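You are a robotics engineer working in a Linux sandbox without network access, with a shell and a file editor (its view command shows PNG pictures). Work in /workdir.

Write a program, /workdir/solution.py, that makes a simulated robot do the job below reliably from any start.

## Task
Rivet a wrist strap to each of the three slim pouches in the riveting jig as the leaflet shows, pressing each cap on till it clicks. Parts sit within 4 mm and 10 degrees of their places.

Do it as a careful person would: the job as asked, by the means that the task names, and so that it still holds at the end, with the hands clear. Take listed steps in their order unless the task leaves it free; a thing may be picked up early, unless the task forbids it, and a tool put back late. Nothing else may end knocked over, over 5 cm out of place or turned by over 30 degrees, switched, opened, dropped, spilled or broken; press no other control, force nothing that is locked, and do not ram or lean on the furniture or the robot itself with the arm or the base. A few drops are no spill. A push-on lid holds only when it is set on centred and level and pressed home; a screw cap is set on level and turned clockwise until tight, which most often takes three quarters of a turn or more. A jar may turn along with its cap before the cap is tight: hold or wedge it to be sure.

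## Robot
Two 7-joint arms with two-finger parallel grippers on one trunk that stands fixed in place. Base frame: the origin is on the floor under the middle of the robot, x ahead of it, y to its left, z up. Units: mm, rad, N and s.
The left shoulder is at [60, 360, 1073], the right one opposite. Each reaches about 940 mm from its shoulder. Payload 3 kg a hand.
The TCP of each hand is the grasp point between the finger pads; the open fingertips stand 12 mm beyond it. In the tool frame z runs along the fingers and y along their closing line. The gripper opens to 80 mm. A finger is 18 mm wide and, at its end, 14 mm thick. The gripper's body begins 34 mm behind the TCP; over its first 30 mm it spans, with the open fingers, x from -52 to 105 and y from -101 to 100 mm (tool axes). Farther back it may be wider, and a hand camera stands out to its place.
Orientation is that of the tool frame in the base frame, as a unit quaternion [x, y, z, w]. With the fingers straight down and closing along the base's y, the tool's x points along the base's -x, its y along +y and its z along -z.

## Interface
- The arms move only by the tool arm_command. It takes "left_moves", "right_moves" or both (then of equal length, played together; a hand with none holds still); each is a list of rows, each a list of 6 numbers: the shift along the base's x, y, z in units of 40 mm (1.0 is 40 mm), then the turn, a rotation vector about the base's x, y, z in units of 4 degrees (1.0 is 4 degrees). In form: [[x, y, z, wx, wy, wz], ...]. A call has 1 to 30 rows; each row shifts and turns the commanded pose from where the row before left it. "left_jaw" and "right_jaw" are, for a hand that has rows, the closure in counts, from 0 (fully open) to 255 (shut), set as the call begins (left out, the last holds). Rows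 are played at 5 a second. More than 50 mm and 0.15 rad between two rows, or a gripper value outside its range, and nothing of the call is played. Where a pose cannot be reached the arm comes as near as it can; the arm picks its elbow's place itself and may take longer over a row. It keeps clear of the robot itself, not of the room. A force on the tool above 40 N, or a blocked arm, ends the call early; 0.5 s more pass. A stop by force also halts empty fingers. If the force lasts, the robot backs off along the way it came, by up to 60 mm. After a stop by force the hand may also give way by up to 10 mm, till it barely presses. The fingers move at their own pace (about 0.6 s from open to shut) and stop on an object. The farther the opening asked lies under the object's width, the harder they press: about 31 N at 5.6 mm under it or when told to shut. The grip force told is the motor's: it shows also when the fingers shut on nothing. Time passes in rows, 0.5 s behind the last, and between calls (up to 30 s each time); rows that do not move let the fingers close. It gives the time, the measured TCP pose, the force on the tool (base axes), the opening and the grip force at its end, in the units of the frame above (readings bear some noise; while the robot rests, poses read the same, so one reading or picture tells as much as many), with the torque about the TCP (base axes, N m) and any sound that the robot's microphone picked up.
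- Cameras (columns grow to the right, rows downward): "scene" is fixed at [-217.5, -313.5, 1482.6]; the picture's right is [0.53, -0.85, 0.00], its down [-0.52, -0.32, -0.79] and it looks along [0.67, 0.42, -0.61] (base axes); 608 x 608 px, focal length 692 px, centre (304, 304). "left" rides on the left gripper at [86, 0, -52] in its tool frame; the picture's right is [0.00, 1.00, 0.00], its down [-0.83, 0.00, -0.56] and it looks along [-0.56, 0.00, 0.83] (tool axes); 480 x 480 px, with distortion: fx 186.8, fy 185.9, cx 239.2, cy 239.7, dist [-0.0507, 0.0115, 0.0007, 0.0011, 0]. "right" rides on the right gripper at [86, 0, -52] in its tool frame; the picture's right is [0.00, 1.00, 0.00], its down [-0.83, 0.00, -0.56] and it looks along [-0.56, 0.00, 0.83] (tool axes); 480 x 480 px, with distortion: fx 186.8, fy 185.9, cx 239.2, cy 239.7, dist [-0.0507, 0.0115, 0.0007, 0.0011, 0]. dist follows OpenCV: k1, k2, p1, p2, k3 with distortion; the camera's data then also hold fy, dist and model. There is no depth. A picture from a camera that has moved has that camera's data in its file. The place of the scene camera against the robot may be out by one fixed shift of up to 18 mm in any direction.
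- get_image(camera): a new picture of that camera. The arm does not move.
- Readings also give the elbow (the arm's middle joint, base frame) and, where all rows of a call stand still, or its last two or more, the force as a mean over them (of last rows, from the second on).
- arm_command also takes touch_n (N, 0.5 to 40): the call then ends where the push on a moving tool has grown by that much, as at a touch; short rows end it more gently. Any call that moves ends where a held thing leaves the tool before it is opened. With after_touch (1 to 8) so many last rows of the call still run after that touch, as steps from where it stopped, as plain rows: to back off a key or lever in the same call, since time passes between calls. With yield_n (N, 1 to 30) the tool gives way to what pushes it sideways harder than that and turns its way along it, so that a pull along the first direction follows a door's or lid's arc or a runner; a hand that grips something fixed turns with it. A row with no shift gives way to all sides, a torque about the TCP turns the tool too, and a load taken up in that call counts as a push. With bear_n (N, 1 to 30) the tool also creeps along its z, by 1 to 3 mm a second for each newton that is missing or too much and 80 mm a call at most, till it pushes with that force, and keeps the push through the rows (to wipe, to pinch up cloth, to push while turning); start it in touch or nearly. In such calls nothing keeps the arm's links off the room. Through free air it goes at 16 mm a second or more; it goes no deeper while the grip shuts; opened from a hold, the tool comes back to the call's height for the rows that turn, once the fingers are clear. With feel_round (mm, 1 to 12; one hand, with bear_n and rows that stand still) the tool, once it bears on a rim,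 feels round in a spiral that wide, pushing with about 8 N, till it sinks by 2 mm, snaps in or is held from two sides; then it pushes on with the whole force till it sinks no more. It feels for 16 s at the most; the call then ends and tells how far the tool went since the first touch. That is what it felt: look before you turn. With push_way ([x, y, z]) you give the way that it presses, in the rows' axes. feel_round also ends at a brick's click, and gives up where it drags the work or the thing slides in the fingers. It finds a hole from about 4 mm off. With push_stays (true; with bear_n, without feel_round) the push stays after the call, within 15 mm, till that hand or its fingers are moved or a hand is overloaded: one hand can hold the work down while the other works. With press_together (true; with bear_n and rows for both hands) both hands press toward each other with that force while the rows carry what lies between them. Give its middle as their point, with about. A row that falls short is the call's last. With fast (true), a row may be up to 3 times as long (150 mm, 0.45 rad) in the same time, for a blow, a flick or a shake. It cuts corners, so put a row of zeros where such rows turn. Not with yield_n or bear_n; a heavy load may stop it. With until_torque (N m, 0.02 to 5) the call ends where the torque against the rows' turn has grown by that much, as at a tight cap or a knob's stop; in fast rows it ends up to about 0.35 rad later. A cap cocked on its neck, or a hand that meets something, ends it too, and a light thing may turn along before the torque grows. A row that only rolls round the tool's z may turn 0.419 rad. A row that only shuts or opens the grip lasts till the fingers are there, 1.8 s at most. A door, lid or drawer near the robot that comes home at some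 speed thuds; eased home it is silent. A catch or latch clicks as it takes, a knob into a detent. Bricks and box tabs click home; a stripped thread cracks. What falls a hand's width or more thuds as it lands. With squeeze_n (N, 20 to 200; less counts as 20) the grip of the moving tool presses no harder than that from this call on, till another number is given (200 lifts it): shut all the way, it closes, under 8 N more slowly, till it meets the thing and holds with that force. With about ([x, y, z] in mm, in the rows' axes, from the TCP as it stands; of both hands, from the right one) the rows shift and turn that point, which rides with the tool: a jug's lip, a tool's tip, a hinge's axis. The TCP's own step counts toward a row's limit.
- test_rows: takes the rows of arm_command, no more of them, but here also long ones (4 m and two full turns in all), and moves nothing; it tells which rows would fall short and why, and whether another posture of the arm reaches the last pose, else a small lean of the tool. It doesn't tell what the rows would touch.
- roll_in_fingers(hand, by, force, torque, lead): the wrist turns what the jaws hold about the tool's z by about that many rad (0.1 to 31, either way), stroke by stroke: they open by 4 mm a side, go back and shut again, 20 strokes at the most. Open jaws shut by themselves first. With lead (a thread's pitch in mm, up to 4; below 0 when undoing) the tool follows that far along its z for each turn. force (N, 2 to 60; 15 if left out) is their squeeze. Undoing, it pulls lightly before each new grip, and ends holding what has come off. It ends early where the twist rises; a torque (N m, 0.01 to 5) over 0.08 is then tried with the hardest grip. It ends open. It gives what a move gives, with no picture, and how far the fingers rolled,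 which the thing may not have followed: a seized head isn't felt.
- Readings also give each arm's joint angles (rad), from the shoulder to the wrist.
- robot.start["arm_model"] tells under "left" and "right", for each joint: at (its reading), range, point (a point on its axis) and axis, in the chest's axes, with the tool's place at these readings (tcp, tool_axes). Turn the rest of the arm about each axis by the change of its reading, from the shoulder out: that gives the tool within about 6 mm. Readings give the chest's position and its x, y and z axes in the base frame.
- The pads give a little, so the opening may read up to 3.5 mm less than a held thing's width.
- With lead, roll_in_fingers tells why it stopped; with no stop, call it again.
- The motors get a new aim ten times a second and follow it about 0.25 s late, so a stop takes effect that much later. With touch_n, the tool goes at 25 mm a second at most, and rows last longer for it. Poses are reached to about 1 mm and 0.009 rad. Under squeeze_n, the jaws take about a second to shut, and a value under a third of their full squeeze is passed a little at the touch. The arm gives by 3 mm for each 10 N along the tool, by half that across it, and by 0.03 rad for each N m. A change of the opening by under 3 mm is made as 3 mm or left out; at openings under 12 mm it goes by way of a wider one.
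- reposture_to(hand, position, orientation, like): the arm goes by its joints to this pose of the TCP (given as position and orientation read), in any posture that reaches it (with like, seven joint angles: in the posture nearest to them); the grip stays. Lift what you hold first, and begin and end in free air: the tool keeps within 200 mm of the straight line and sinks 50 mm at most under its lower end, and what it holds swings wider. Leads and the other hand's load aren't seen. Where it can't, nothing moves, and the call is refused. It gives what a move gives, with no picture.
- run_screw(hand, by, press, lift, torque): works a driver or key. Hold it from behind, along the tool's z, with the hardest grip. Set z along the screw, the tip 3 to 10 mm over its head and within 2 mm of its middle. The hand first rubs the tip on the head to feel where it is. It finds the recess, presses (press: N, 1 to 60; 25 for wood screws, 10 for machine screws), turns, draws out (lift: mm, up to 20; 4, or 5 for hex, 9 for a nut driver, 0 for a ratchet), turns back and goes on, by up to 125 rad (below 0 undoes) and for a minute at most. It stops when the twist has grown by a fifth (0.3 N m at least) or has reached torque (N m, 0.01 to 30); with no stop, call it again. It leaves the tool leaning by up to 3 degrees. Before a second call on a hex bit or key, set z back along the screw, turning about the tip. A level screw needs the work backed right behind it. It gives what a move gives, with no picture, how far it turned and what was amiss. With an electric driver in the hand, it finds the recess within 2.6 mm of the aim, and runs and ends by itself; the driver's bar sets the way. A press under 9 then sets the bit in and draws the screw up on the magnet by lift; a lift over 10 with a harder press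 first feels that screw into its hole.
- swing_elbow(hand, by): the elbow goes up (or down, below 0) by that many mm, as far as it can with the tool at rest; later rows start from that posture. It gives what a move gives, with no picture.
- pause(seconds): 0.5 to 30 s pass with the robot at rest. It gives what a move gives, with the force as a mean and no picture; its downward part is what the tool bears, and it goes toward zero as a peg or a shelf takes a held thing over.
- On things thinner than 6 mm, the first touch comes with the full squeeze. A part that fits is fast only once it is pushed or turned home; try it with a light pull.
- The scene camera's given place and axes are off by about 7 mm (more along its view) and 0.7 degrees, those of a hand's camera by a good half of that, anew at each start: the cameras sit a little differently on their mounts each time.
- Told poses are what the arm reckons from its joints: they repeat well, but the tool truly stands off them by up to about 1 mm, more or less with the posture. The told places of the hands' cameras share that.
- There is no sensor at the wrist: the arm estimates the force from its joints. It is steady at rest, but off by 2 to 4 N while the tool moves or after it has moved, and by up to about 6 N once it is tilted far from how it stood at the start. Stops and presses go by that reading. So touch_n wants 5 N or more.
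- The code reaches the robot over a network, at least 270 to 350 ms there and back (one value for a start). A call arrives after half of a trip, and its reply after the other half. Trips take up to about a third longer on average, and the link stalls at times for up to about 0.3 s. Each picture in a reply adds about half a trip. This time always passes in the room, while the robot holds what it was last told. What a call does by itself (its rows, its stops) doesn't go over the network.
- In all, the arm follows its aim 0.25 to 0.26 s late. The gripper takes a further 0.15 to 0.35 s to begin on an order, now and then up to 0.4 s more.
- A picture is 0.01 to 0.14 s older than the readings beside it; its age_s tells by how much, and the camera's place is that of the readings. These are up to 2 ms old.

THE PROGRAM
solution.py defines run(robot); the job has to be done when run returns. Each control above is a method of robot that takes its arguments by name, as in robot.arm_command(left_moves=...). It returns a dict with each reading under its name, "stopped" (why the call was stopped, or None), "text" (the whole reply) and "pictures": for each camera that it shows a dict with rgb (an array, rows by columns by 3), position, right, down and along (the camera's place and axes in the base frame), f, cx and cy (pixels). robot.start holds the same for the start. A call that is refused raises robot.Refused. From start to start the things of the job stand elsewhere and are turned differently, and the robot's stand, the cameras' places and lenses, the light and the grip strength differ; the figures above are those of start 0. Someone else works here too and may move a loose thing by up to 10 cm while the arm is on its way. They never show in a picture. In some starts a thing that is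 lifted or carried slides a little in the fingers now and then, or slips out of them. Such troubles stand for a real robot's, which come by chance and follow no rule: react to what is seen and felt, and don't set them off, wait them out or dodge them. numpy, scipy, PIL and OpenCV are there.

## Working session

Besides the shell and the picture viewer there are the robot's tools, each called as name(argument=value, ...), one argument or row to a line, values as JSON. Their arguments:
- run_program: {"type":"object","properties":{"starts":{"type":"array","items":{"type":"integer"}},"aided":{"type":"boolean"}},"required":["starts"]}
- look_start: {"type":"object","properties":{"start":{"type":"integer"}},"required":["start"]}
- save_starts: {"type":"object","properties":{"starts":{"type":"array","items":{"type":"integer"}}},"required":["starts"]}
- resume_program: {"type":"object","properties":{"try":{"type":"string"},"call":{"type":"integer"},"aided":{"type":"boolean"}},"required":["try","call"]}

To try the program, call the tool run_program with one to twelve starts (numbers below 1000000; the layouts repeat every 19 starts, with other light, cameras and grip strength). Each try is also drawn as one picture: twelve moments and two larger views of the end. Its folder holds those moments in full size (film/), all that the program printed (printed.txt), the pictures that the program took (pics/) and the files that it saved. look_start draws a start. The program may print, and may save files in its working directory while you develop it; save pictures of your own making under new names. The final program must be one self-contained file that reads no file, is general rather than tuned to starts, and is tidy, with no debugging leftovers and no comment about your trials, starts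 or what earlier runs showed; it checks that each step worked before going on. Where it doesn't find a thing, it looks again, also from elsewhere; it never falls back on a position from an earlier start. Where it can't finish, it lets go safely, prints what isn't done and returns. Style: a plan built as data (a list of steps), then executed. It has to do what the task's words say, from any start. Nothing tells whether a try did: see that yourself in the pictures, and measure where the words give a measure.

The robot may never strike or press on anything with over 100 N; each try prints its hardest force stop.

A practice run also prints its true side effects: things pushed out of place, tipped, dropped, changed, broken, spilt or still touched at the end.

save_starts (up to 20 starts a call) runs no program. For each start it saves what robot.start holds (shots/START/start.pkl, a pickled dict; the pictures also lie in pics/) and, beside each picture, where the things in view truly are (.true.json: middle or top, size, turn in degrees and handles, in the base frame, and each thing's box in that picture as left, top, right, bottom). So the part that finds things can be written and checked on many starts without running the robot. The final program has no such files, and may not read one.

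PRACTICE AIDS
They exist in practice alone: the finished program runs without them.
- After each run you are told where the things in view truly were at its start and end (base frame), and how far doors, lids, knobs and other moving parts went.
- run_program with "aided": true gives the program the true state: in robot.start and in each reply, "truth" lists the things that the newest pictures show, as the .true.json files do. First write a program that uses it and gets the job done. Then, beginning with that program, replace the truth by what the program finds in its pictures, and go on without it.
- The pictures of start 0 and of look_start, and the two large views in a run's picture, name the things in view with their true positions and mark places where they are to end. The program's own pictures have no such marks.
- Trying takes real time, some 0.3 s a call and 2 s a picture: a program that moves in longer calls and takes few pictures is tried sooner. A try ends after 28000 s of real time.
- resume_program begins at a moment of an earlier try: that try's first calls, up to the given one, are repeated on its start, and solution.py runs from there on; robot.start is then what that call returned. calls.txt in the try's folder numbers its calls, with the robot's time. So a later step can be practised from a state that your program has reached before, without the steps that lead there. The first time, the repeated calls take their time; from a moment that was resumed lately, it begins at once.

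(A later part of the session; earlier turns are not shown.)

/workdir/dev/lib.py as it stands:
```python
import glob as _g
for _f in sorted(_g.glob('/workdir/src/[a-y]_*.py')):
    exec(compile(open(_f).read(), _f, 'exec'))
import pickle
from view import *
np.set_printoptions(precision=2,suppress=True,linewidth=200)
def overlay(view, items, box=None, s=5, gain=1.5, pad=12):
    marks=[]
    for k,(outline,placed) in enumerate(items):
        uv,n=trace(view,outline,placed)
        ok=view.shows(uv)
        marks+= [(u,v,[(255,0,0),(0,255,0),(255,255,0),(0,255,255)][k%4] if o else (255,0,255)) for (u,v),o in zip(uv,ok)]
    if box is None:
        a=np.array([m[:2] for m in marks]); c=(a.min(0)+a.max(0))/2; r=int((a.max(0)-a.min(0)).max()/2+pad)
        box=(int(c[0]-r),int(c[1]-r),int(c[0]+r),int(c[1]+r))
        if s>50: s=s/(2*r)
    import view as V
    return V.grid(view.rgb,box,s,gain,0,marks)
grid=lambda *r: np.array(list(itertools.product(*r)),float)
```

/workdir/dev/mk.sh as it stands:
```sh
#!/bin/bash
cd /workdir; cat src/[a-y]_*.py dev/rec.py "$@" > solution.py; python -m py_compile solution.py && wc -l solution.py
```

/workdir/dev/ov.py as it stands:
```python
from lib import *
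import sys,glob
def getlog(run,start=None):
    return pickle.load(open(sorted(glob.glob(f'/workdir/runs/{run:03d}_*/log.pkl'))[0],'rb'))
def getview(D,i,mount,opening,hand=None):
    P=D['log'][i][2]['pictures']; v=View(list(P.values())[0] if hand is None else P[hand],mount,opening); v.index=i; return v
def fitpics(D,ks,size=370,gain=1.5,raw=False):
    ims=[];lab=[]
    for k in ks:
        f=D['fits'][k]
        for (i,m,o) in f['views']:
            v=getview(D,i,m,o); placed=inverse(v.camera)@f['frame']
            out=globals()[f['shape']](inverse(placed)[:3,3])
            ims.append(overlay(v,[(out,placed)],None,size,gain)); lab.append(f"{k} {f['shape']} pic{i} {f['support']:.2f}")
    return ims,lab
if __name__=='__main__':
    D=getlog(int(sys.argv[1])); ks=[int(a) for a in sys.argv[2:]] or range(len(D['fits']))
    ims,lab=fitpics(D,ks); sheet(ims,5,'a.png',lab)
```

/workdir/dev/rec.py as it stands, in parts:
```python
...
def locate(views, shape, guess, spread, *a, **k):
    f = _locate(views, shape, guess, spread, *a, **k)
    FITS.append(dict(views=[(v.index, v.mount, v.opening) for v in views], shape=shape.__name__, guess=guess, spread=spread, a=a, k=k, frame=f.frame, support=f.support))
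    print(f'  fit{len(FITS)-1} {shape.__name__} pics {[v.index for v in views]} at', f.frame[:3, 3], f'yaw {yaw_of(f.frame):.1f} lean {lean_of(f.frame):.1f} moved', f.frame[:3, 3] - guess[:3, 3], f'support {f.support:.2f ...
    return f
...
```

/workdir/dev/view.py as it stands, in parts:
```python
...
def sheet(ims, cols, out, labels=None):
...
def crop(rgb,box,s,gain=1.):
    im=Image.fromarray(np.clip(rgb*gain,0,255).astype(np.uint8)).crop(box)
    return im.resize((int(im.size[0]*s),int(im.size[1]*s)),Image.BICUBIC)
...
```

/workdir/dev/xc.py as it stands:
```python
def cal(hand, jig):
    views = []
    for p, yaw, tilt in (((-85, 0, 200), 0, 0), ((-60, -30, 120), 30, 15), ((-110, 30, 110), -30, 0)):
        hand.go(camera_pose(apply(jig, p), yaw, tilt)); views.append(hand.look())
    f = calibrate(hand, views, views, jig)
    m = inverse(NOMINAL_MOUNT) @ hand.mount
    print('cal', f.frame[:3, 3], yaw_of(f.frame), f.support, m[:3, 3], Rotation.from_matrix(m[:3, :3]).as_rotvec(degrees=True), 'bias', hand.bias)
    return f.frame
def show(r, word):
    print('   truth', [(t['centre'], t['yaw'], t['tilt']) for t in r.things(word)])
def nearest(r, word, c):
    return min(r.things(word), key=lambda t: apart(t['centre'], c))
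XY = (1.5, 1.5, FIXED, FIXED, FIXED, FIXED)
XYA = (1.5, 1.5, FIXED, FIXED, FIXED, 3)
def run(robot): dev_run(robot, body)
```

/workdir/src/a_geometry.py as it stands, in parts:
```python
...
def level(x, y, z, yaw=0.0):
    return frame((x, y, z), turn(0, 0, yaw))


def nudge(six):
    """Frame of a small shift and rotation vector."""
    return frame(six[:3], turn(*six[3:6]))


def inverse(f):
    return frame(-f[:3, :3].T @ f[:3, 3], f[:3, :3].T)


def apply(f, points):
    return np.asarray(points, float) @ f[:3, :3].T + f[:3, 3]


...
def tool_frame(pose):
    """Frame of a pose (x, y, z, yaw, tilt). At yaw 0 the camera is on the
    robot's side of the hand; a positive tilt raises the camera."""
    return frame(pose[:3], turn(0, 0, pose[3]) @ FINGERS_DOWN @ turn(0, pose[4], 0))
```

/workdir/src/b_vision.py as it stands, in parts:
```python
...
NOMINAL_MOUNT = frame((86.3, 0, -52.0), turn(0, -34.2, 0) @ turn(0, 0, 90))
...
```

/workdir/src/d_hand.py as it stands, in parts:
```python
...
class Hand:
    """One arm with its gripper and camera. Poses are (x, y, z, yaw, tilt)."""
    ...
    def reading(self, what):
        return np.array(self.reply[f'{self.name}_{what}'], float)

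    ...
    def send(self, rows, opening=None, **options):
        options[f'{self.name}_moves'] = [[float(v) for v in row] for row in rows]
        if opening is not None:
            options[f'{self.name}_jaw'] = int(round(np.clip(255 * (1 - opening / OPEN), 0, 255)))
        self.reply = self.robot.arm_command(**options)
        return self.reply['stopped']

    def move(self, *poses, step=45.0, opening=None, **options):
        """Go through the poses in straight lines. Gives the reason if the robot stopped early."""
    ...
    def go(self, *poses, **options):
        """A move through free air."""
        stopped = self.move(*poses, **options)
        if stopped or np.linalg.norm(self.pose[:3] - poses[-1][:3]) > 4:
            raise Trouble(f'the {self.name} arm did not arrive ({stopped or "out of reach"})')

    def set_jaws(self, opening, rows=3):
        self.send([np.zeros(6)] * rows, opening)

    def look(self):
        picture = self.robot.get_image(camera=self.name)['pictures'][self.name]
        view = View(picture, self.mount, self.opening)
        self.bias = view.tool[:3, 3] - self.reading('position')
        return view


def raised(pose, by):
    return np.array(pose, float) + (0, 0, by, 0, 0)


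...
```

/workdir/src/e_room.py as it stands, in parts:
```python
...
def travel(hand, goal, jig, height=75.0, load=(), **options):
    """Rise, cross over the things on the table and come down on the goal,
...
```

```bash
cd /workdir; cut -c1-260 runs/009_start0/printed.txt | tail -n +14 | grep -v "^  #.* w [0-9.]*   $"
```

```text
  #15 t=29.0 l [425.3, 264.6, 771.7] F [0.0, 0.9, 0.4] w 3.4 {'bear_n': 8, 'feel_round': 3} stopped in row 3 (left hand): it sank and bears again, or is held from two sides; the commanded pose is now the measured one {'the left tool went since ': '[0.0, -0.5, 
end [-0.21 -1.05 -2.57]
  #16 t=30.9 l [425.4, 264.6, 771.7] F [0.4, 0.1, 0.7] w 20.3 {'left_jaw': 191}  
   truth [([420.0, 265.0, 764.0], -99.0, 0), ([592.0, -124.0, 747.0], 124.0, 0), ([498.0, -48.0, 756.0], -77.0, 0)]
  fit3 post_shape pics [18] at [419.09 264.9  756.68] yaw -0.0 lean 0.0 moved [-0.21 -0.45 -0.  ] support 0.83
  #19 t=35.3 l [446.3, 486.5, 789.8] F [0.1, 0.7, 1.3] w 75.4 {'left_jaw': 13}  
  #21 t=37.8 l [359.7, 518.7, 789.3] F [0.3, 0.3, 1.3] w 75.4 {'left_jaw': 13}  
  fit4 pouch_shape pics [22] at [305.34 501.75 739.88] yaw 7.1 lean 0.0 moved [-0.66  0.27  0.  ] support 0.59
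  #24 t=42.1 l [359.6, 519.3, 754.1] F [1.3, 0.2, 0.8] w 46.3 {'left_jaw': 255}  
  fit5 flap_shape pics [25] at [305.52 501.72 739.76] yaw 6.9 lean 0.3 moved [ 0.18 -0.03 -0.12] support 0.38
  fit6 flap_shape pics [27] at [419.6  264.6  775.57] yaw 0.2 lean 0.6 moved [ 0.21  0.12 -0.35] support 0.29
held [55.28 -9.74 15.27]
   truth [([483.0, 275.0, 787.0], 179.0, 0), ([522.0, 589.0, 751.0], 176.0, 0), ([391.0, 734.0, 751.0], 57.0, 0)]
  fit7 flap_shape pics [29] at [418.63 263.48 765.68] yaw 0.7 lean 0.8 moved [-0.05 -0.12  0.42] support 0.32
  #30 t=52.6 l [475.1, 274.1, 764.3] F [-0.7, -0.5, 1.4] w 46.3 {'touch_n': 6} stopped in row 13 (left hand): the force on the tool changed by as much as was asked; the commanded pose now lies on the row's line, as far along as t 
end [ 0.18 -1.46  0.29]
  fit8 flap_shape pics [31] at [419.23 263.69 750.6 ] yaw 0.5 lean 0.4 moved [-0.03  0.17  0.51] support 0.32
  #32 t=55.0 l [475.2, 274.1, 764.3] F [-0.6, -0.6, 1.3] w 70.2 {'left_jaw': 32}  
   truth [([482.0, 275.0, 761.0], 180.0, 0), ([522.0, 589.0, 751.0], 176.0, 0), ([391.0, 734.0, 751.0], 57.0, 0)]
   truth [([420.0, 265.0, 764.0], -99.0, 0), ([592.0, -124.0, 747.0], 124.0, 0), ([498.0, -48.0, 756.0], -77.0, 0)]
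  fit9 pouch_shape pics [34] at [418.85 264.9  749.88] yaw -0.3 lean 0.0 moved [-0.24  0.    0.  ] support 0.54
  #35 t=59.9 l [434.9, 14.8, 803.2] F [1.1, -0.8, 0.9] w 32.2 {'left_jaw': 153}  
  fit10 tab_shape pics [36] at [368.44  11.17 760.88] yaw 3.6 lean 0.0 moved [-0.01  0.6   0.  ] support 0.30
  fit11 tab_shape pics [38] at [368.51  10.56 760.88] yaw 3.4 lean 0.0 moved [ 0.07 -0.61  0.  ] support 0.61
  fit12 tab_shape pics [36, 38] at [367.52  10.63 761.94] yaw 3.6 lean 0.4 moved [-0.92 -0.54  1.06] support 0.57
  #40 t=66.1 l [368.3, 10.2, 773.0] F [0.7, 0.0, 1.3] w 20.8 {'left_jaw': 255}  
  fit13 tab_shape pics [41] at [367.29  10.78 761.94] yaw 3.9 lean 0.4 moved [-0.22  0.15  0.  ] support 0.53
held [ 0.61  0.27 11.45]
   truth [([346.0, 9.0, 784.0], -176.0, 0), ([350.0, -41.0, 763.0], -176.0, 0), ([353.0, -91.0, 763.0], -176.0, 0)]
  fit14 tab_shape pics [43] at [367.27  10.95 781.92] yaw 3.8 lean 0.5 moved [ 0.09 -0.06 -0.09] support 0.70
   truth [([398.0, 265.0, 789.0], -180.0, 0), ([350.0, -41.0, 763.0], -176.0, 0), ([353.0, -91.0, 763.0], -176.0, 0)]
  fit15 tab_shape pics [45] at [418.65 265.81 787.4 ] yaw 0.5 lean 1.3 moved [-0.01  0.21 -0.41] support 0.53
  #49 t=92.2 l [418.8, 264.6, 774.6] F [1.3, 0.3, 3.2] w 20.8 {'bear_n': 8, 'feel_round': 3} stopped in row 3 (left hand): it sank and bears again, or is held from two sides; the commanded pose is now the measured one {'the left tool went since ': '[-2.2, 0.8,
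end [-1.3   0.11  1.12]
   truth [([397.0, 266.0, 771.0], 178.0, 9), ([350.0, -41.0, 763.0], -176.0, 0), ([353.0, -91.0, 763.0], -176.0, 0)]
  #51 t=94.6 l [418.8, 264.6, 774.8] F [0.7, -0.2, 2.1] w 33.8 {'left_jaw': 147}  
   truth [([397.0, 265.0, 765.0], 178.0, 0), ([350.0, -41.0, 763.0], -176.0, 0), ([353.0, -91.0, 763.0], -176.0, 0)]
   truth [([420.0, 265.0, 764.0], -96.0, 1), ([592.0, -124.0, 747.0], 124.0, 0), ([498.0, -48.0, 756.0], -77.0, 0)]
  fit16 tab_shape pics [53] at [419.02 265.95 762.38] yaw -0.5 lean 0.0 moved [0.17 1.05 0.  ] support 0.40
  fit17 tab_shape pics [55] at [419.43 263.65 762.38] yaw -1.2 lean 0.0 moved [ 0.57 -1.25 -0.  ] support 0.17
  #56 t=101.4 l [532.1, 16.5, 801.2] F [-0.2, -0.7, 1.3] w 25.7 {'left_jaw': 172}  
  fit18 cap_shape pics [57] at [463.97  17.48 758.88] yaw -0.0 lean 0.0 moved [-1.03  0.48 -0.  ] support 0.78
  fit19 cap_shape pics [59] at [464.51  16.67 758.88] yaw 0.0 lean 0.0 moved [ 0.54 -0.81 -0.  ] support 1.00
  #62 t=108.4 l [464.8, 17.6, 771.5] F [0.2, 0.2, 1.9] w 11.7 {'left_jaw': 255}  
  fit20 cap_shape pics [63] at [464.93  17.75 758.88] yaw -0.0 lean 0.0 moved [0.97 0.27 0.  ] support 1.00
   truth [([419.0, 264.0, 792.0], -84.0, 1), ([468.0, -33.0, 763.0], -86.0, 0), ([471.0, -83.0, 763.0], -86.0, 0)]
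  fit21 cap_shape pics [67] at [420.15 263.88 788.51] yaw -0.0 lean 0.0 moved [1.17 0.41 0.  ] support 1.00
  #70 t=120.0 l [420.2, 263.7, 780.2] F [1.7, -0.8, 1.9] w 11.7 {'touch_n': 6} stopped in row 9 (left hand): the force on the tool changed by as much as was asked; the commanded pose now lies on the row's line, as far along as th 
touch [0.05 0.39 1.62]
   truth [([420.0, 264.0, 771.0], -84.0, 1), ([468.0, -33.0, 763.0], -86.0, 0), ([471.0, -83.0, 763.0], -86.0, 0)]
press [0.36 0.41 1.41] [ 1.48 -0.42  3.78]
press [0.36 0.21 1.21] [ 0.82 -0.3   6.28]
press [0.39 0.41 1.11] [ 0.86 -0.85  9.27]
press [1.09 0.31 1.01] [ 0.09 -0.4  11.75]
press [1.12 0.41 0.91] [ 0.87 -0.92 14.14]
press [ 1.02  1.01 -0.19] [ 1.16 -0.7  14.86]
press [ 1.02  1.01 -0.29] [ 0.56 -0.51 17.19]
press [ 1.02  1.01 -0.29] [-0.14 -0.22 20.08]
press [ 1.12  1.01 -0.39] [-0.78  0.05 22.83]
press [ 1.22  1.01 -0.49] [-1.5   0.27 25.86]
press [ 1.22  1.01 -0.49] [-2.18  0.51 28.67]
press [ 1.22  0.91 -0.49] [-2.1   0.48 28.69]
   truth [([421.0, 264.0, 771.0], -79.0, 1), ([468.0, -33.0, 763.0], -86.0, 0), ([471.0, -83.0, 763.0], -86.0, 0)]
  #86 t=142.4 l [420.9, 264.5, 778.9] F [0.2, -0.3, 0.0] w 25.7 {'left_jaw': 172}  
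  #87 t=143.7 l [419.8, 263.5, 774.7] F [1.6, -0.2, 1.9] w 25.7  stopped in row 3 (left hand): the force on the tool passed its limit at 40 N (the readings are from after the stop); the commanded pose is now the mea 
   truth [([592.0, -124.0, 747.0], 124.0, 0), ([498.0, -48.0, 756.0], -77.0, 0)]
   truth [([482.0, 275.0, 761.0], 180.0, 0), ([522.0, 589.0, 751.0], 176.0, 0), ([391.0, 734.0, 751.0], 57.0, 0)]
   truth [([398.0, 265.0, 765.0], 178.0, 0), ([350.0, -41.0, 763.0], -176.0, 0), ([353.0, -91.0, 763.0], -176.0, 0)]
   truth [([420.0, 264.0, 772.0], -78.0, 0), ([468.0, -33.0, 763.0], -86.0, 0), ([471.0, -83.0, 763.0], -86.0, 0)]
```

```bash
cd /workdir/dev; python - <<'E'
from ov import *
D=getlog(9)
for i in (49,70,76,77,78,86,87):
    r=D['log'][i][2]; print(i,[l for l in r['text'].split('\n') if not l.startswith(('left_','right_','chest','time','left j'))], [k for k in r if not k.startswith(('left_','right_','chest','time','left j'))])
ims,lab=fitpics(D,[4,6,8,9,10,11,13,14,15,16,17,18,19,20,21],370,2.0); sheet(ims,5,'a.png',lab)
E
```

```text
49 ['the left tool went since the first touch: [-2.2, 0.8, -7.9]', 'stopped in row 3 (left hand): it sank and bears again, or is held from two sides; the commanded pose is now the measured one'] ['stopped', 'text', 'the left tool went since the first touch', 'stopped in row 3 (left hand)', 'truth', 'pictures']
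70 ["stopped in row 9 (left hand): the force on the tool changed by as much as was asked; the commanded pose now lies on the row's line, as far along as the tool got"] ['stopped', 'text', 'stopped in row 9 (left hand)', 'truth', 'pictures']
76 [] ['stopped', 'text', 'truth', 'pictures']
77 [] ['stopped', 'text', 'truth', 'pictures']
78 [] ['stopped', 'text', 'truth', 'pictures']
86 [] ['stopped', 'text', 'truth', 'pictures']
87 ['stops so far: 1, the hardest at 40 N', 'stopped in row 3 (left hand): the force on the tool passed its limit at 40 N (the readings are from after the stop); the commanded pose is now the measured one'] ['stopped', 'text', 'stops so far', 'stopped in row 3 (left hand)', 'truth', 'pictures']
```

View /workdir/tmp/a.png

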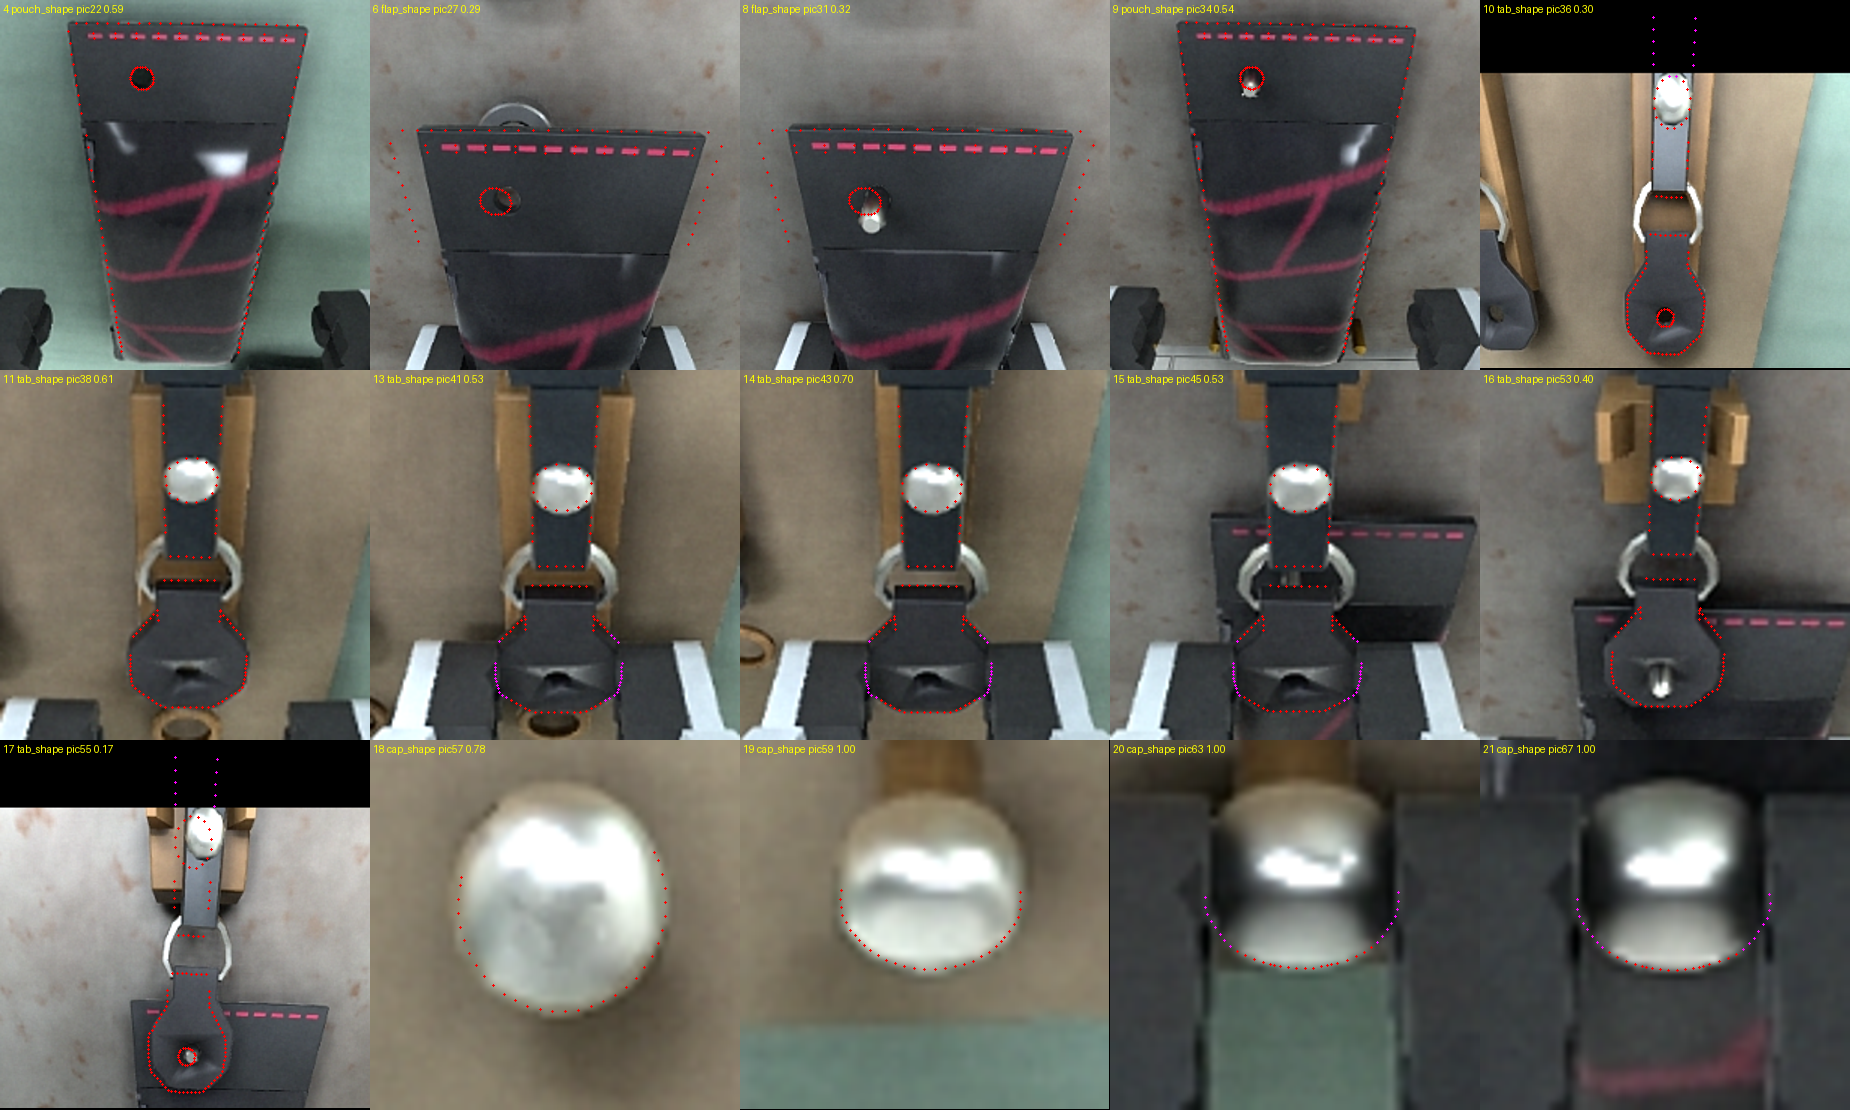

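```bash
cd /workdir; sed -n '56,62p' runs/009_start0/calls.txt | cut -c1-150; head -9 runs/009_start0/printed.txt | grep cal
cat > dev/x4.py <<'E'
def body(r):
    L = Hand(r, 'left')
    L.mount = NOMINAL_MOUNT @ nudge((0.33, -1.03, 6.32, 0.16, -0.51, -0.13)); jig = level(464.9, 265.4, 739.9); T = 739.9
    def pose_for(p, held, yaw=0):
        return np.r_[np.array(p) - tool_frame((0, 0, 0, yaw, 0))[:3, :3] @ held[:3, 3], yaw, 0]
    v1 = L.look()
    p = locate([v1], cap_shape, level(464.5, 17, T + 19), XY).frame
    grip = np.r_[apply(p, (0, 0, 14.5)), 0, 0]
    L.go(grip, step=6); L.set_jaws(0, 4); v = L.look(); held = inverse(v.tool) @ p
    L.go(raised(L.pose, 20), step=5)
    goal = np.array([419.1, 265.0, T + 26.5])
    travel(L, pose_for(goal + (0, 0, 22), held), jig, 65, step=25); v = L.look(); show(r, 'cap')
    L.go(pose_for(goal + (0, 0, 7), held), step=5)
    L.move(pose_for(goal + (0, 0, -5), held), step=1, touch_n=6); print('touch', apply(L.tool, held[:3, 3]) - goal)
    v = L.look(); show(r, 'cap'); show(r, 'tab')
    n = 0
    for k in range(16):
        L.send([(0, 0, -1 / 40, 0, 0, 0), np.zeros(6), np.zeros(6)]); n += 1; print('press', apply(L.tool, held[:3, 3]) - goal, L.reading('mean force'))
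        if L.reading('force')[2] > 33: break
    v = L.look(); show(r, 'cap'); show(r, 'tab')
    L.send([(0, 0, 1 / 40, 0, 0, 0)] * n); print('unloaded', apply(L.tool, held[:3, 3]) - goal)
    v = L.look(); show(r, 'cap'); show(r, 'tab')
    L.send([(0, 0, 1 / 40, 0, 0, 0)] * 10); v = L.look(); r.get_image(camera='scene')
    for w in ('post', 'pouch', 'tab', 'cap'): show(r, w)
E
dev/mk.sh dev/xc.py dev/x4.py
```

```text
56 101.4 s arm_command
57 101.8 s get_image
58 103.6 s arm_command
59 104.0 s get_image
60 105.8 s arm_command
61 106.2 s get_image
62 108.4 s arm_command
cal [464.85 265.19 739.88] -0.27536738414326767 0.7844424522654365 [ 0.78 -1.39  6.11] [ 0.04 -0.76  0.06] bias [-0.5  -0.02  0.14]
717 solution.py
```

resume_program(
  try="009_start0",
  call=58,
  aided=true,
)

```text
start 0: the program ran to its end; ended at 148 s after 30 calls; force stops 0; side effects: riv cap0 is still touched; picture: runs/010_start0/film.png
truly, at the start (base frame, mm): rivet post middle [289.0, 116.0, 747.0], turned -100.0 degrees; slim pouch middle [453.0, 487.0, 751.0], turned -175.0 degrees; short strap tab middle [346.0, 9.0, 763.0], turned -176.0 degrees; rivet post middle [592.0, -124.0, 747.0], turned 124.0 degrees; slim pouch middle [522.0, 589.0, 751.0], turned 176.0 degrees; short strap tab middle [350.0, -41.0, 763.0], turned -176.0 degrees; rivet post middle [498.0, -48.0, 756.0], turned -77.0 degrees; slim pouch middle [391.0, 734.0, 751.0], turned 57.0 degrees; short strap tab middle [353.0, -91.0, 763.0], turned -176.0 degrees; rivet cap middle [465.0, 17.0, 763.0], turned -86.0 degrees; rivet cap middle [468.0, -33.0, 763.0], turned -86.0 degrees; rivet cap middle [471.0, -83.0, 763.0], turned -86.0 degrees; strap leaflet middle [634.0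, 265.0, 888.0], turned -90.0 degrees; riveting jig middle [465.0, 265.0, 754.0], turned -90.0 degrees; rivet board middle [406.0, -37.0, 751.0], turned -86.0 degrees; short wrist strap middle [264.0, -97.0, 750.0]
truly, at the end (base frame, mm): rivet post middle [420.0, 265.0, 764.0], turned -97.0 degrees; slim pouch middle [483.0, 275.0, 761.0], turned 179.0 degrees; short strap tab middle [398.0, 266.0, 765.0], turned 179.0 degrees; rivet post middle [592.0, -124.0, 747.0], turned 124.0 degrees; slim pouch middle [522.0, 589.0, 751.0], turned 176.0 degrees; short strap tab middle [350.0, -41.0, 763.0], turned -176.0 degrees; rivet post middle [498.0, -48.0, 756.0], turned -77.0 degrees; slim pouch middle [391.0, 734.0, 751.0], turned 57.0 degrees; short strap tab middle [353.0, -91.0, 763.0], turned -176.0 degrees; rivet cap middle [418.0, 265.0, 783.0], turned -69.0 degrees; rivet cap middle [468.0, -33.0, 763.0], turned -86.0 degrees; rivet cap middle [471.0, -83.0, 763.0], turned -86.0 degrees; riveting jig middle [465.0, 265.0, 754.0], turned -90.0 degrees; short wrist strap middle [309.0, 268.0, 752.0]; strap leaflet middle [634.0, 265.0, 888.0], turned -90.0 degrees; rivet board middle [406.0, -37.0, 751.0], turned -86.0 degrees
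78] [-0.16 -0.12  7.36]
  #13 t=123.2 l [420.9, 264.9, 780.7] F [0.4, 0.0, 10.2] w 11.7   
press [ 1.31 -0.15  0.18] [ 0.19 -0.02 10.31]
  #14 t=124.7 l [421.2, 265.4, 780.3] F [0.6, -0.5, 12.2] w 11.7   
press [ 1.61  0.35 -0.22] [ 0.56 -0.86 12.29]
  #15 t=126.1 l [421.0, 265.4, 780.3] F [1.0, -0.4, 13.2] w 11.7   
press [ 1.44  0.35 -0.22] [ 1.14 -0.45 13.08]
  #16 t=127.6 l [420.7, 264.8, 780.2] F [0.7, -0.5, 15.9] w 11.7   
press [ 1.14 -0.25 -0.32] [ 0.52 -0.37 15.86]
  #17 t=129.1 l [421.1, 265.2, 778.5] F [0.7, -0.7, 14.5] w 11.2   
press [ 1.54  0.15 -2.02] [ 0.22 -0.95 14.99]
  #18 t=130.5 l [421.1, 265.2, 778.5] F [0.6, -0.8, 15.7] w 11.2   
press [ 1.54  0.15 -2.02] [ 0.63 -0.74 15.71]
  #19 t=132.0 l [421.1, 265.2, 778.4] F [-0.1, -0.4, 18.3] w 11.2   
press [ 1.54  0.15 -2.12] [-0.05 -0.53 18.34]
  #20 t=133.4 l [421.2, 265.2, 778.3] F [-0.9, -0.3, 21.2] w 11.2   
press [ 1.64  0.15 -2.22] [-0.76 -0.28 21.32]
  #21 t=134.9 l [421.2, 265.1, 778.3] F [-1.3, -0.1, 24.2] w 11.2   
press [ 1.64  0.05 -2.22] [-1.39 -0.12 24.16]
  #22 t=136.4 l [421.4, 265.1, 778.2] F [-2.0, 0.1, 26.9] w 11.2   
press [ 1.84  0.05 -2.32] [-1.93  0.06 27.01]
  #23 t=137.8 l [421.5, 265.0, 778.0] F [-2.2, 0.3, 29.4] w 11.2   {'heard': 'snap'}
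press [ 1.91 -0.05 -2.52] [-2.41  0.27 29.37]
  #24 t=139.3 l [421.4, 265.3, 777.9] F [-3.4, 0.5, 33.1] w 11.2   
press [ 1.81  0.25 -2.62] [-3.5   0.53 33.04]
   truth [([420.0, 265.0, 770.0], -69.0, 0), ([468.0, -33.0, 763.0], -86.0, 0), ([471.0, -83.0, 763.0], -86.0, 0)]
   truth [([397.0, 265.0, 765.0], 178.0, 1), ([350.0, -41.0, 763.0], -176.0, 0), ([353.0, -91.0, 763.0], -176.0, 0)]
  #26 t=143.5 l [420.4, 265.1, 780.4] F [0.0, -0.1, 0.7] w 11.2   
unloaded [ 0.67 -0.14  0.18]
   truth [([419.0, 265.0, 773.0], -69.0, 0), ([468.0, -33.0, 763.0], -86.0, 0), ([471.0, -83.0, 763.0], -86.0, 0)]
   truth [([398.0, 266.0, 765.0], 179.0, 0), ([350.0, -41.0, 763.0], -176.0, 0), ([353.0, -91.0, 763.0], -176.0, 0)]
  #28 t=146.9 l [419.7, 265.2, 791.2] F [1.2, -0.7, 0.3] w 11.2   
   truth [([420.0, 265.0, 764.0], -97.0, 0), ([592.0, -124.0, 747.0], 124.0, 0), ([498.0, -48.0, 756.0], -77.0, 0)]
   truth [([483.0, 275.0, 761.0], 179.0, 0), ([522.0, 589.0, 751.0], 176.0, 0), ([391.0, 734.0, 751.0], 57.0, 0)]
   truth [([398.0, 266.0, 765.0], 179.0, 0), ([350.0, -41.0, 763.0], -176.0, 0), ([353.0, -91.0, 763.0], -176.0, 0)]
   truth [([418.0, 265.0, 783.0], -69.0, 0), ([468.0, -33.0, 763.0], -86.0, 0), ([471.0, -83.0, 763.0], -86.0, 0)]
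```

```bash
cd /workdir; cut -c1-200 runs/010_start0/printed.txt | head -24; cd dev; python - <<'E'
from ov import *
D=getlog(10)
for i,(n,k,r) in enumerate(D['log']):
    if 'heard' in r: print(i,r['heard'],[l for l in r['text'].split('\n') if 'heard' in l])
ims=[crop(list(D['log'][i][2]['pictures'].values())[0]['rgb'],(195,250,285,350),4.2,2.0) for i in (10,25,27,29) if D['log'][i][2].get('pictures')]
sheet(ims,4,'a.png')
E
```

```text
  fit0 cap_shape pics [1] at [464.92  16.69 758.9 ] yaw 0.0 lean 0.0 moved [ 0.42 -0.31 -0.  ] support 1.00
  #2 t=105.8 l [465.6, 16.8, 772.6] F [0.0, 0.3, 2.0] w 25.7   
  #3 t=107.9 l [465.8, 17.1, 772.7] F [0.0, 0.6, 2.0] w 11.7 {'left_jaw': 255}  
  #5 t=110.1 l [465.2, 16.7, 792.3] F [1.3, 0.1, -0.9] w 11.7   
  #6 t=113.5 l [420.7, 264.9, 802.3] F [-0.8, -0.5, 1.4] w 11.7   
   truth [([419.0, 265.0, 792.0], -86.0, 0), ([468.0, -33.0, 763.0], -86.0, 0), ([471.0, -83.0, 763.0], -86.0, 0)]
  #8 t=115.5 l [420.2, 265.3, 787.3] F [-0.6, 0.6, 2.4] w 11.7   
  #9 t=118.3 l [420.5, 265.0, 781.6] F [0.0, 0.3, 5.0] w 11.7 {'touch_n': 6} stopped in row 10 (left hand): the force on the tool changed by as much as was asked; the commanded pose now lies on the ro
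touch [0.48 0.05 1.27]
   truth [([420.0, 265.0, 771.0], -86.0, 0), ([468.0, -33.0, 763.0], -86.0, 0), ([471.0, -83.0, 763.0], -86.0, 0)]
   truth [([397.0, 265.0, 765.0], 178.0, 0), ([350.0, -41.0, 763.0], -176.0, 0), ([353.0, -91.0, 763.0], -176.0, 0)]
  #11 t=120.3 l [420.0, 265.1, 781.5] F [0.5, 0.1, 5.3] w 11.7   
press [0.38 0.05 0.98] [ 0.38 -0.04  5.34]
  #12 t=121.8 l [420.3, 265.0, 781.3] F [0.0, -0.2, 7.5] w 11.7   
press [ 0.68 -0.05  0.78] [-0.16 -0.12  7.36]
  #13 t=123.2 l [420.9, 264.9, 780.7] F [0.4, 0.0, 10.2] w 11.7   
press [ 1.31 -0.15  0.18] [ 0.19 -0.02 10.31]
  #14 t=124.7 l [421.2, 265.4, 780.3] F [0.6, -0.5, 12.2] w 11.7   
press [ 1.61  0.35 -0.22] [ 0.56 -0.86 12.29]
  #15 t=126.1 l [421.0, 265.4, 780.3] F [1.0, -0.4, 13.2] w 11.7   
press [ 1.44  0.35 -0.22] [ 1.14 -0.45 13.08]
  #16 t=127.6 l [420.7, 264.8, 780.2] F [0.7, -0.5, 15.9] w 11.7   
press [ 1.14 -0.25 -0.32] [ 0.52 -0.37 15.86]
  #17 t=129.1 l [421.1, 265.2, 778.5] F [0.7, -0.7, 14.5] w 11.2   
23 snap ['heard: snap']
```

View /workdir/tmp/a.png

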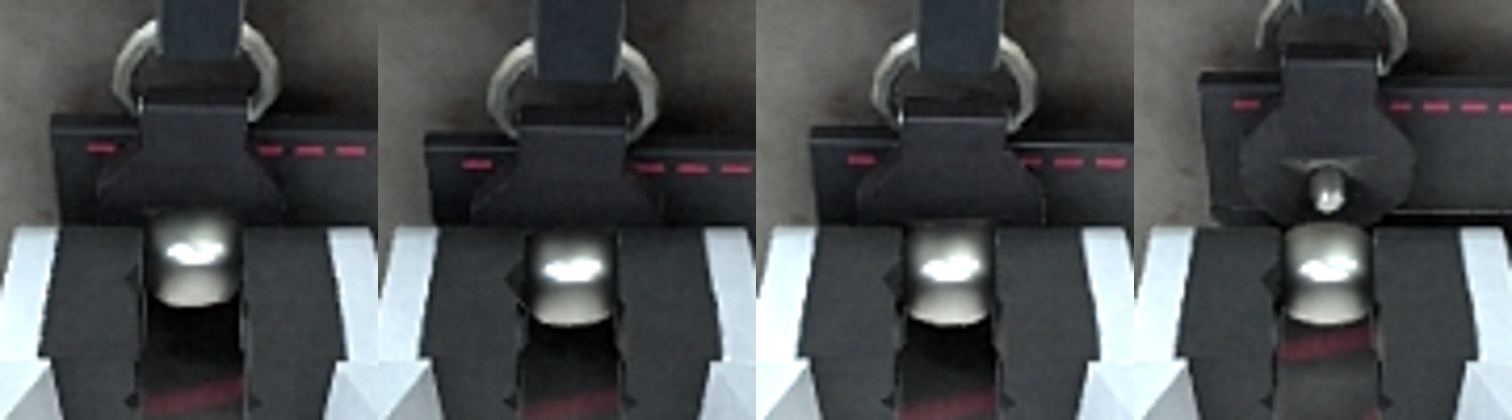

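```bash
cd /workdir; cat > dev/x4.py <<'E'
def body(r):
    L = Hand(r, 'left')
    L.mount = NOMINAL_MOUNT @ nudge((0.33, -1.03, 6.32, 0.16, -0.51, -0.13)); jig = level(464.9, 265.4, 739.9); T = 739.9
    def pose_for(p, held, yaw=0):
        return np.r_[np.array(p) - tool_frame((0, 0, 0, yaw, 0))[:3, :3] @ held[:3, 3], yaw, 0]
    def all4():
        L.look(); print('   truth', [(w, nearest(r, w, (430, 265))['centre'], nearest(r, w, (430, 265))['tilt']) for w in ('post', 'pouch', 'tab', 'cap')])
    v1 = L.look()
    p = locate([v1], cap_shape, level(464.5, 17, T + 19), XY).frame
    grip = np.r_[apply(p, (0, 0, 14.5)), 0, 0]
    L.go(grip, step=6); L.set_jaws(0, 4); v = L.look(); held = inverse(v.tool) @ p
    L.go(raised(L.pose, 20), step=5)
    goal = np.array([419.1, 265.0, T + 26.5])
    travel(L, pose_for(goal + (0, 0, 22), held), jig, 65, step=25)
    L.go(pose_for(goal + (0, 0, 7), held), step=5)
    L.move(pose_for(goal + (0, 0, -5), held), step=1, touch_n=5); print('touch', apply(L.tool, held[:3, 3]) - goal)
    L.set_jaws(24); L.go(raised(L.pose, 16), step=6); all4()
    L.go((goal[0], goal[1], T + 52, 0, 0), opening=0); L.set_jaws(0); all4()
    L.move((goal[0], goal[1], T + 40, 0, 0), step=1, touch_n=5)
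    n = 0
    for k in range(16):
        L.send([(0, 0, -1 / 40, 0, 0, 0), np.zeros(6), np.zeros(6)]); n += 1
        if L.reading('force')[2] > 33: break
    all4()
    for k in range(n // 2 + 3): L.send([(0, 0, 1 / 40, 0, 0, 0)] * 2)
    L.go(raised(L.pose, 12), step=6, opening=24); all4()
    L.go((goal[0], goal[1], T + 41, 0, 0), step=6); L.set_jaws(0, 4)
    for k in range(8): L.send([(0, 0, 1.1 / 40, 0, 0, 0), np.zeros(6), np.zeros(6)])
    all4()
E
dev/mk.sh dev/xc.py dev/x4.py
```

```text
722 solution.py
```

resume_program(
  try="009_start0",
  call=58,
  aided=true,
)

```text
start 0: the program ran to its end; ended at 179 s after 53 calls; force stops 0; side effects: riv cap0 is still touched; picture: runs/011_start0/film.png
truly, at the start (base frame, mm): rivet post middle [289.0, 116.0, 747.0], turned -100.0 degrees; slim pouch middle [453.0, 487.0, 751.0], turned -175.0 degrees; short strap tab middle [346.0, 9.0, 763.0], turned -176.0 degrees; rivet post middle [592.0, -124.0, 747.0], turned 124.0 degrees; slim pouch middle [522.0, 589.0, 751.0], turned 176.0 degrees; short strap tab middle [350.0, -41.0, 763.0], turned -176.0 degrees; rivet post middle [498.0, -48.0, 756.0], turned -77.0 degrees; slim pouch middle [391.0, 734.0, 751.0], turned 57.0 degrees; short strap tab middle [353.0, -91.0, 763.0], turned -176.0 degrees; rivet cap middle [465.0, 17.0, 763.0], turned -86.0 degrees; rivet cap middle [468.0, -33.0, 763.0], turned -86.0 degrees; rivet cap middle [471.0, -83.0, 763.0], turned -86.0 degrees; strap leaflet middle [634.0, 265.0, 888.0], turned -90.0 degrees; riveting jig middle [465.0, 265.0, 754.0], turned -90.0 degrees; rivet board middle [406.0, -37.0, 751.0], turned -86.0 degrees; short wrist strap middle [264.0, -97.0, 750.0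]
truly, at the end (base frame, mm): slim pouch middle [482.0, 276.0, 765.0], turned -180.0 degrees; short strap tab middle [397.0, 265.0, 775.0], turned 178.0 degrees; rivet post middle [592.0, -124.0, 747.0], turned 124.0 degrees; slim pouch middle [522.0, 589.0, 751.0], turned 176.0 degrees; short strap tab middle [350.0, -41.0, 763.0], turned -176.0 degrees; rivet post middle [498.0, -48.0, 756.0], turned -77.0 degrees; slim pouch middle [391.0, 734.0, 751.0], turned 57.0 degrees; short strap tab middle [353.0, -91.0, 763.0], turned -176.0 degrees; rivet cap middle [420.0, 265.0, 779.0], turned -81.0 degrees; rivet cap middle [468.0, -33.0, 763.0], turned -86.0 degrees; rivet cap middle [471.0, -83.0, 763.0], turned -86.0 degrees; riveting jig middle [465.0, 265.0, 754.0], turned -90.0 degrees; short wrist strap middle [310.0, 267.0, 762.0]; strap leaflet middle [634.0, 265.0, 888.0], turned -90.0 degrees; rivet board middle [406.0, -37.0, 751.0], turned -86.0 degrees; short wrist strap middle [261.0, -47.0, 749.0]
l [420.9, 264.8, 785.5] F [-0.6, 0.5, 15.3] w 0.0   {'heard': 'snap'}
  #22 t=137.6 l [420.9, 264.8, 785.4] F [-1.0, 0.5, 17.7] w 0.0   
  #23 t=139.1 l [420.9, 264.8, 785.4] F [-1.8, 0.7, 20.5] w 0.0   
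  #24 t=140.5 l [420.9, 264.8, 785.3] F [-2.8, 0.8, 23.3] w 0.0   
  #25 t=142.0 l [420.9, 264.8, 785.3] F [-2.8, 0.9, 23.2] w 0.0   
  #26 t=143.4 l [420.9, 264.8, 785.2] F [-3.5, 1.2, 26.2] w 0.0   
  #27 t=144.9 l [420.9, 264.8, 785.2] F [-4.4, 1.5, 29.2] w 0.0   
  #28 t=146.4 l [420.9, 264.8, 785.1] F [-5.1, 1.7, 32.2] w 0.0   
  #29 t=147.8 l [420.9, 264.8, 785.1] F [-6.0, 1.9, 35.0] w 0.0   
   truth [('post', [498.0, -48.0, 756.0], 0), ('pouch', [483.0, 275.0, 760.0], 0), ('tab', [398.0, 265.0, 765.0], 1), ('cap', [421.0, 265.0, 770.0], 1)]
  #31 t=149.6 l [421.0, 264.8, 785.1] F [-5.4, 1.8, 32.5] w 0.0   
  #32 t=150.9 l [421.0, 264.8, 785.2] F [-3.7, 1.2, 26.6] w 0.0   
  #33 t=152.1 l [421.0, 264.8, 785.4] F [-2.3, 0.8, 21.2] w 0.0   
  #34 t=153.4 l [420.9, 264.8, 785.5] F [-0.7, 0.4, 15.3] w 0.0   
  #35 t=154.7 l [420.6, 264.9, 785.6] F [0.8, -0.1, 9.6] w 0.0   
  #36 t=155.9 l [420.6, 264.8, 785.9] F [0.5, -0.1, 3.9] w 0.0   
  #37 t=157.2 l [420.0, 264.5, 786.3] F [0.6, -0.4, 1.4] w 0.0   
  #38 t=158.4 l [420.2, 264.3, 788.4] F [0.4, -0.4, 0.4] w 0.0   
  #39 t=159.7 l [419.7, 265.2, 790.4] F [0.9, -0.5, -0.7] w 0.0   
  #40 t=161.0 l [419.6, 265.1, 792.4] F [0.6, 0.6, -0.4] w 0.0   
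  #41 t=162.7 l [419.3, 264.9, 804.4] F [0.4, -0.9, 0.4] w 23.9 {'left_jaw': 178}  
   truth [('post', [498.0, -48.0, 756.0], 0), ('pouch', [482.0, 275.0, 761.0], 0), ('tab', [397.0, 265.0, 765.0], 0), ('cap', [420.0, 265.0, 770.0], 0)]
  #43 t=164.9 l [420.1, 264.7, 780.3] F [0.9, -0.3, 2.6] w 23.9   
  #44 t=167.0 l [420.1, 264.8, 780.0] F [0.1, -0.6, 3.1] w 11.7 {'left_jaw': 255}  
  #45 t=168.4 l [419.9, 264.7, 781.7] F [0.3, -0.4, 2.5] w 11.7   
  #46 t=169.9 l [420.0, 264.7, 782.5] F [0.0, 0.1, 1.2] w 11.7   
  #47 t=171.3 l [420.1, 264.8, 783.9] F [0.0, 0.2, 0.9] w 11.7   
  #48 t=172.8 l [419.9, 264.7, 784.7] F [0.8, -0.3, -0.3] w 11.7   
  #49 t=174.3 l [420.1, 264.7, 785.7] F [0.9, 0.2, -0.1] w 11.7   
  #50 t=175.7 l [420.3, 264.8, 787.1] F [0.4, 0.5, -1.2] w 11.7   
  #51 t=177.2 l [420.2, 264.7, 787.7] F [0.4, 0.7, -1.6] w 11.7   
  #52 t=178.6 l [420.0, 264.6, 789.1] F [0.1, 0.9, -0.9] w 11.7   
   truth [('post', [498.0, -48.0, 756.0], 0), ('pouch', [482.0, 276.0, 765.0], 4), ('tab', [397.0, 265.0, 775.0], 4), ('cap', [420.0, 265.0, 779.0], 1)]
```

```bash
cd /workdir; cut -c1-190 runs/011_start0/printed.txt | sed -n 7,32p
```

```text
  #8 t=117.2 l [420.8, 265.7, 784.8] F [0.0, -0.3, 1.7] w 11.7 {'touch_n': 5} stopped in row 6 (left hand): the force on the tool changed by as much as was asked; the commanded pose now lies
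touch [0.81 0.32 4.6 ]
  #9 t=119.1 l [419.7, 265.2, 784.8] F [0.3, 0.0, 0.4] w 23.7 {'left_jaw': 178}  
  #10 t=120.5 l [420.1, 266.0, 800.4] F [-0.7, 0.6, -0.5] w 23.7   
   truth [('post', [498.0, -48.0, 756.0], 0), ('pouch', [482.0, 275.0, 761.0], 0), ('tab', [397.0, 265.0, 765.0], 0), ('cap', [420.0, 265.0, 772.0], 0)]
  #12 t=122.6 l [419.1, 265.1, 791.6] F [-0.3, 0.5, 1.8] w 0.0 {'left_jaw': 255}  
  #13 t=124.1 l [419.1, 265.1, 791.6] F [-0.2, 0.4, 1.7] w 0.0 {'left_jaw': 255}  
   truth [('post', [498.0, -48.0, 756.0], 0), ('pouch', [482.0, 275.0, 761.0], 0), ('tab', [397.0, 265.0, 765.0], 0), ('cap', [420.0, 265.0, 772.0], 0)]
  #15 t=127.4 l [420.4, 264.8, 787.2] F [0.3, -0.6, 2.8] w 0.0 {'touch_n': 5} stopped in row 10 (left hand): the force on the tool changed by as much as was asked; the commanded pose now lie
  #16 t=128.8 l [420.4, 264.7, 787.1] F [0.6, -0.7, 3.7] w 0.0   
  #17 t=130.3 l [420.8, 264.6, 786.9] F [0.5, -0.5, 6.2] w 0.0   
  #18 t=131.8 l [420.2, 264.7, 786.7] F [1.1, 0.0, 7.8] w 0.0   
  #19 t=133.2 l [421.1, 264.5, 786.3] F [-0.5, 0.5, 11.3] w 0.0   
  #20 t=134.7 l [421.1, 264.5, 786.2] F [-0.2, 0.4, 14.0] w 0.0   
  #21 t=136.2 l [420.9, 264.8, 785.5] F [-0.6, 0.5, 15.3] w 0.0   {'heard': 'snap'}
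  #22 t=137.6 l [420.9, 264.8, 785.4] F [-1.0, 0.5, 17.7] w 0.0   
  #23 t=139.1 l [420.9, 264.8, 785.4] F [-1.8, 0.7, 20.5] w 0.0   
  #24 t=140.5 l [420.9, 264.8, 785.3] F [-2.8, 0.8, 23.3] w 0.0   
  #25 t=142.0 l [420.9, 264.8, 785.3] F [-2.8, 0.9, 23.2] w 0.0   
  #26 t=143.4 l [420.9, 264.8, 785.2] F [-3.5, 1.2, 26.2] w 0.0   
  #27 t=144.9 l [420.9, 264.8, 785.2] F [-4.4, 1.5, 29.2] w 0.0   
  #28 t=146.4 l [420.9, 264.8, 785.1] F [-5.1, 1.7, 32.2] w 0.0   
  #29 t=147.8 l [420.9, 264.8, 785.1] F [-6.0, 1.9, 35.0] w 0.0   
   truth [('post', [498.0, -48.0, 756.0], 0), ('pouch', [483.0, 275.0, 760.0], 0), ('tab', [398.0, 265.0, 765.0], 1), ('cap', [421.0, 265.0, 770.0], 1)]
  #31 t=149.6 l [421.0, 264.8, 785.1] F [-5.4, 1.8, 32.5] w 0.0   
  #32 t=150.9 l [421.0, 264.8, 785.2] F [-3.7, 1.2, 26.6] w 0.0   
```

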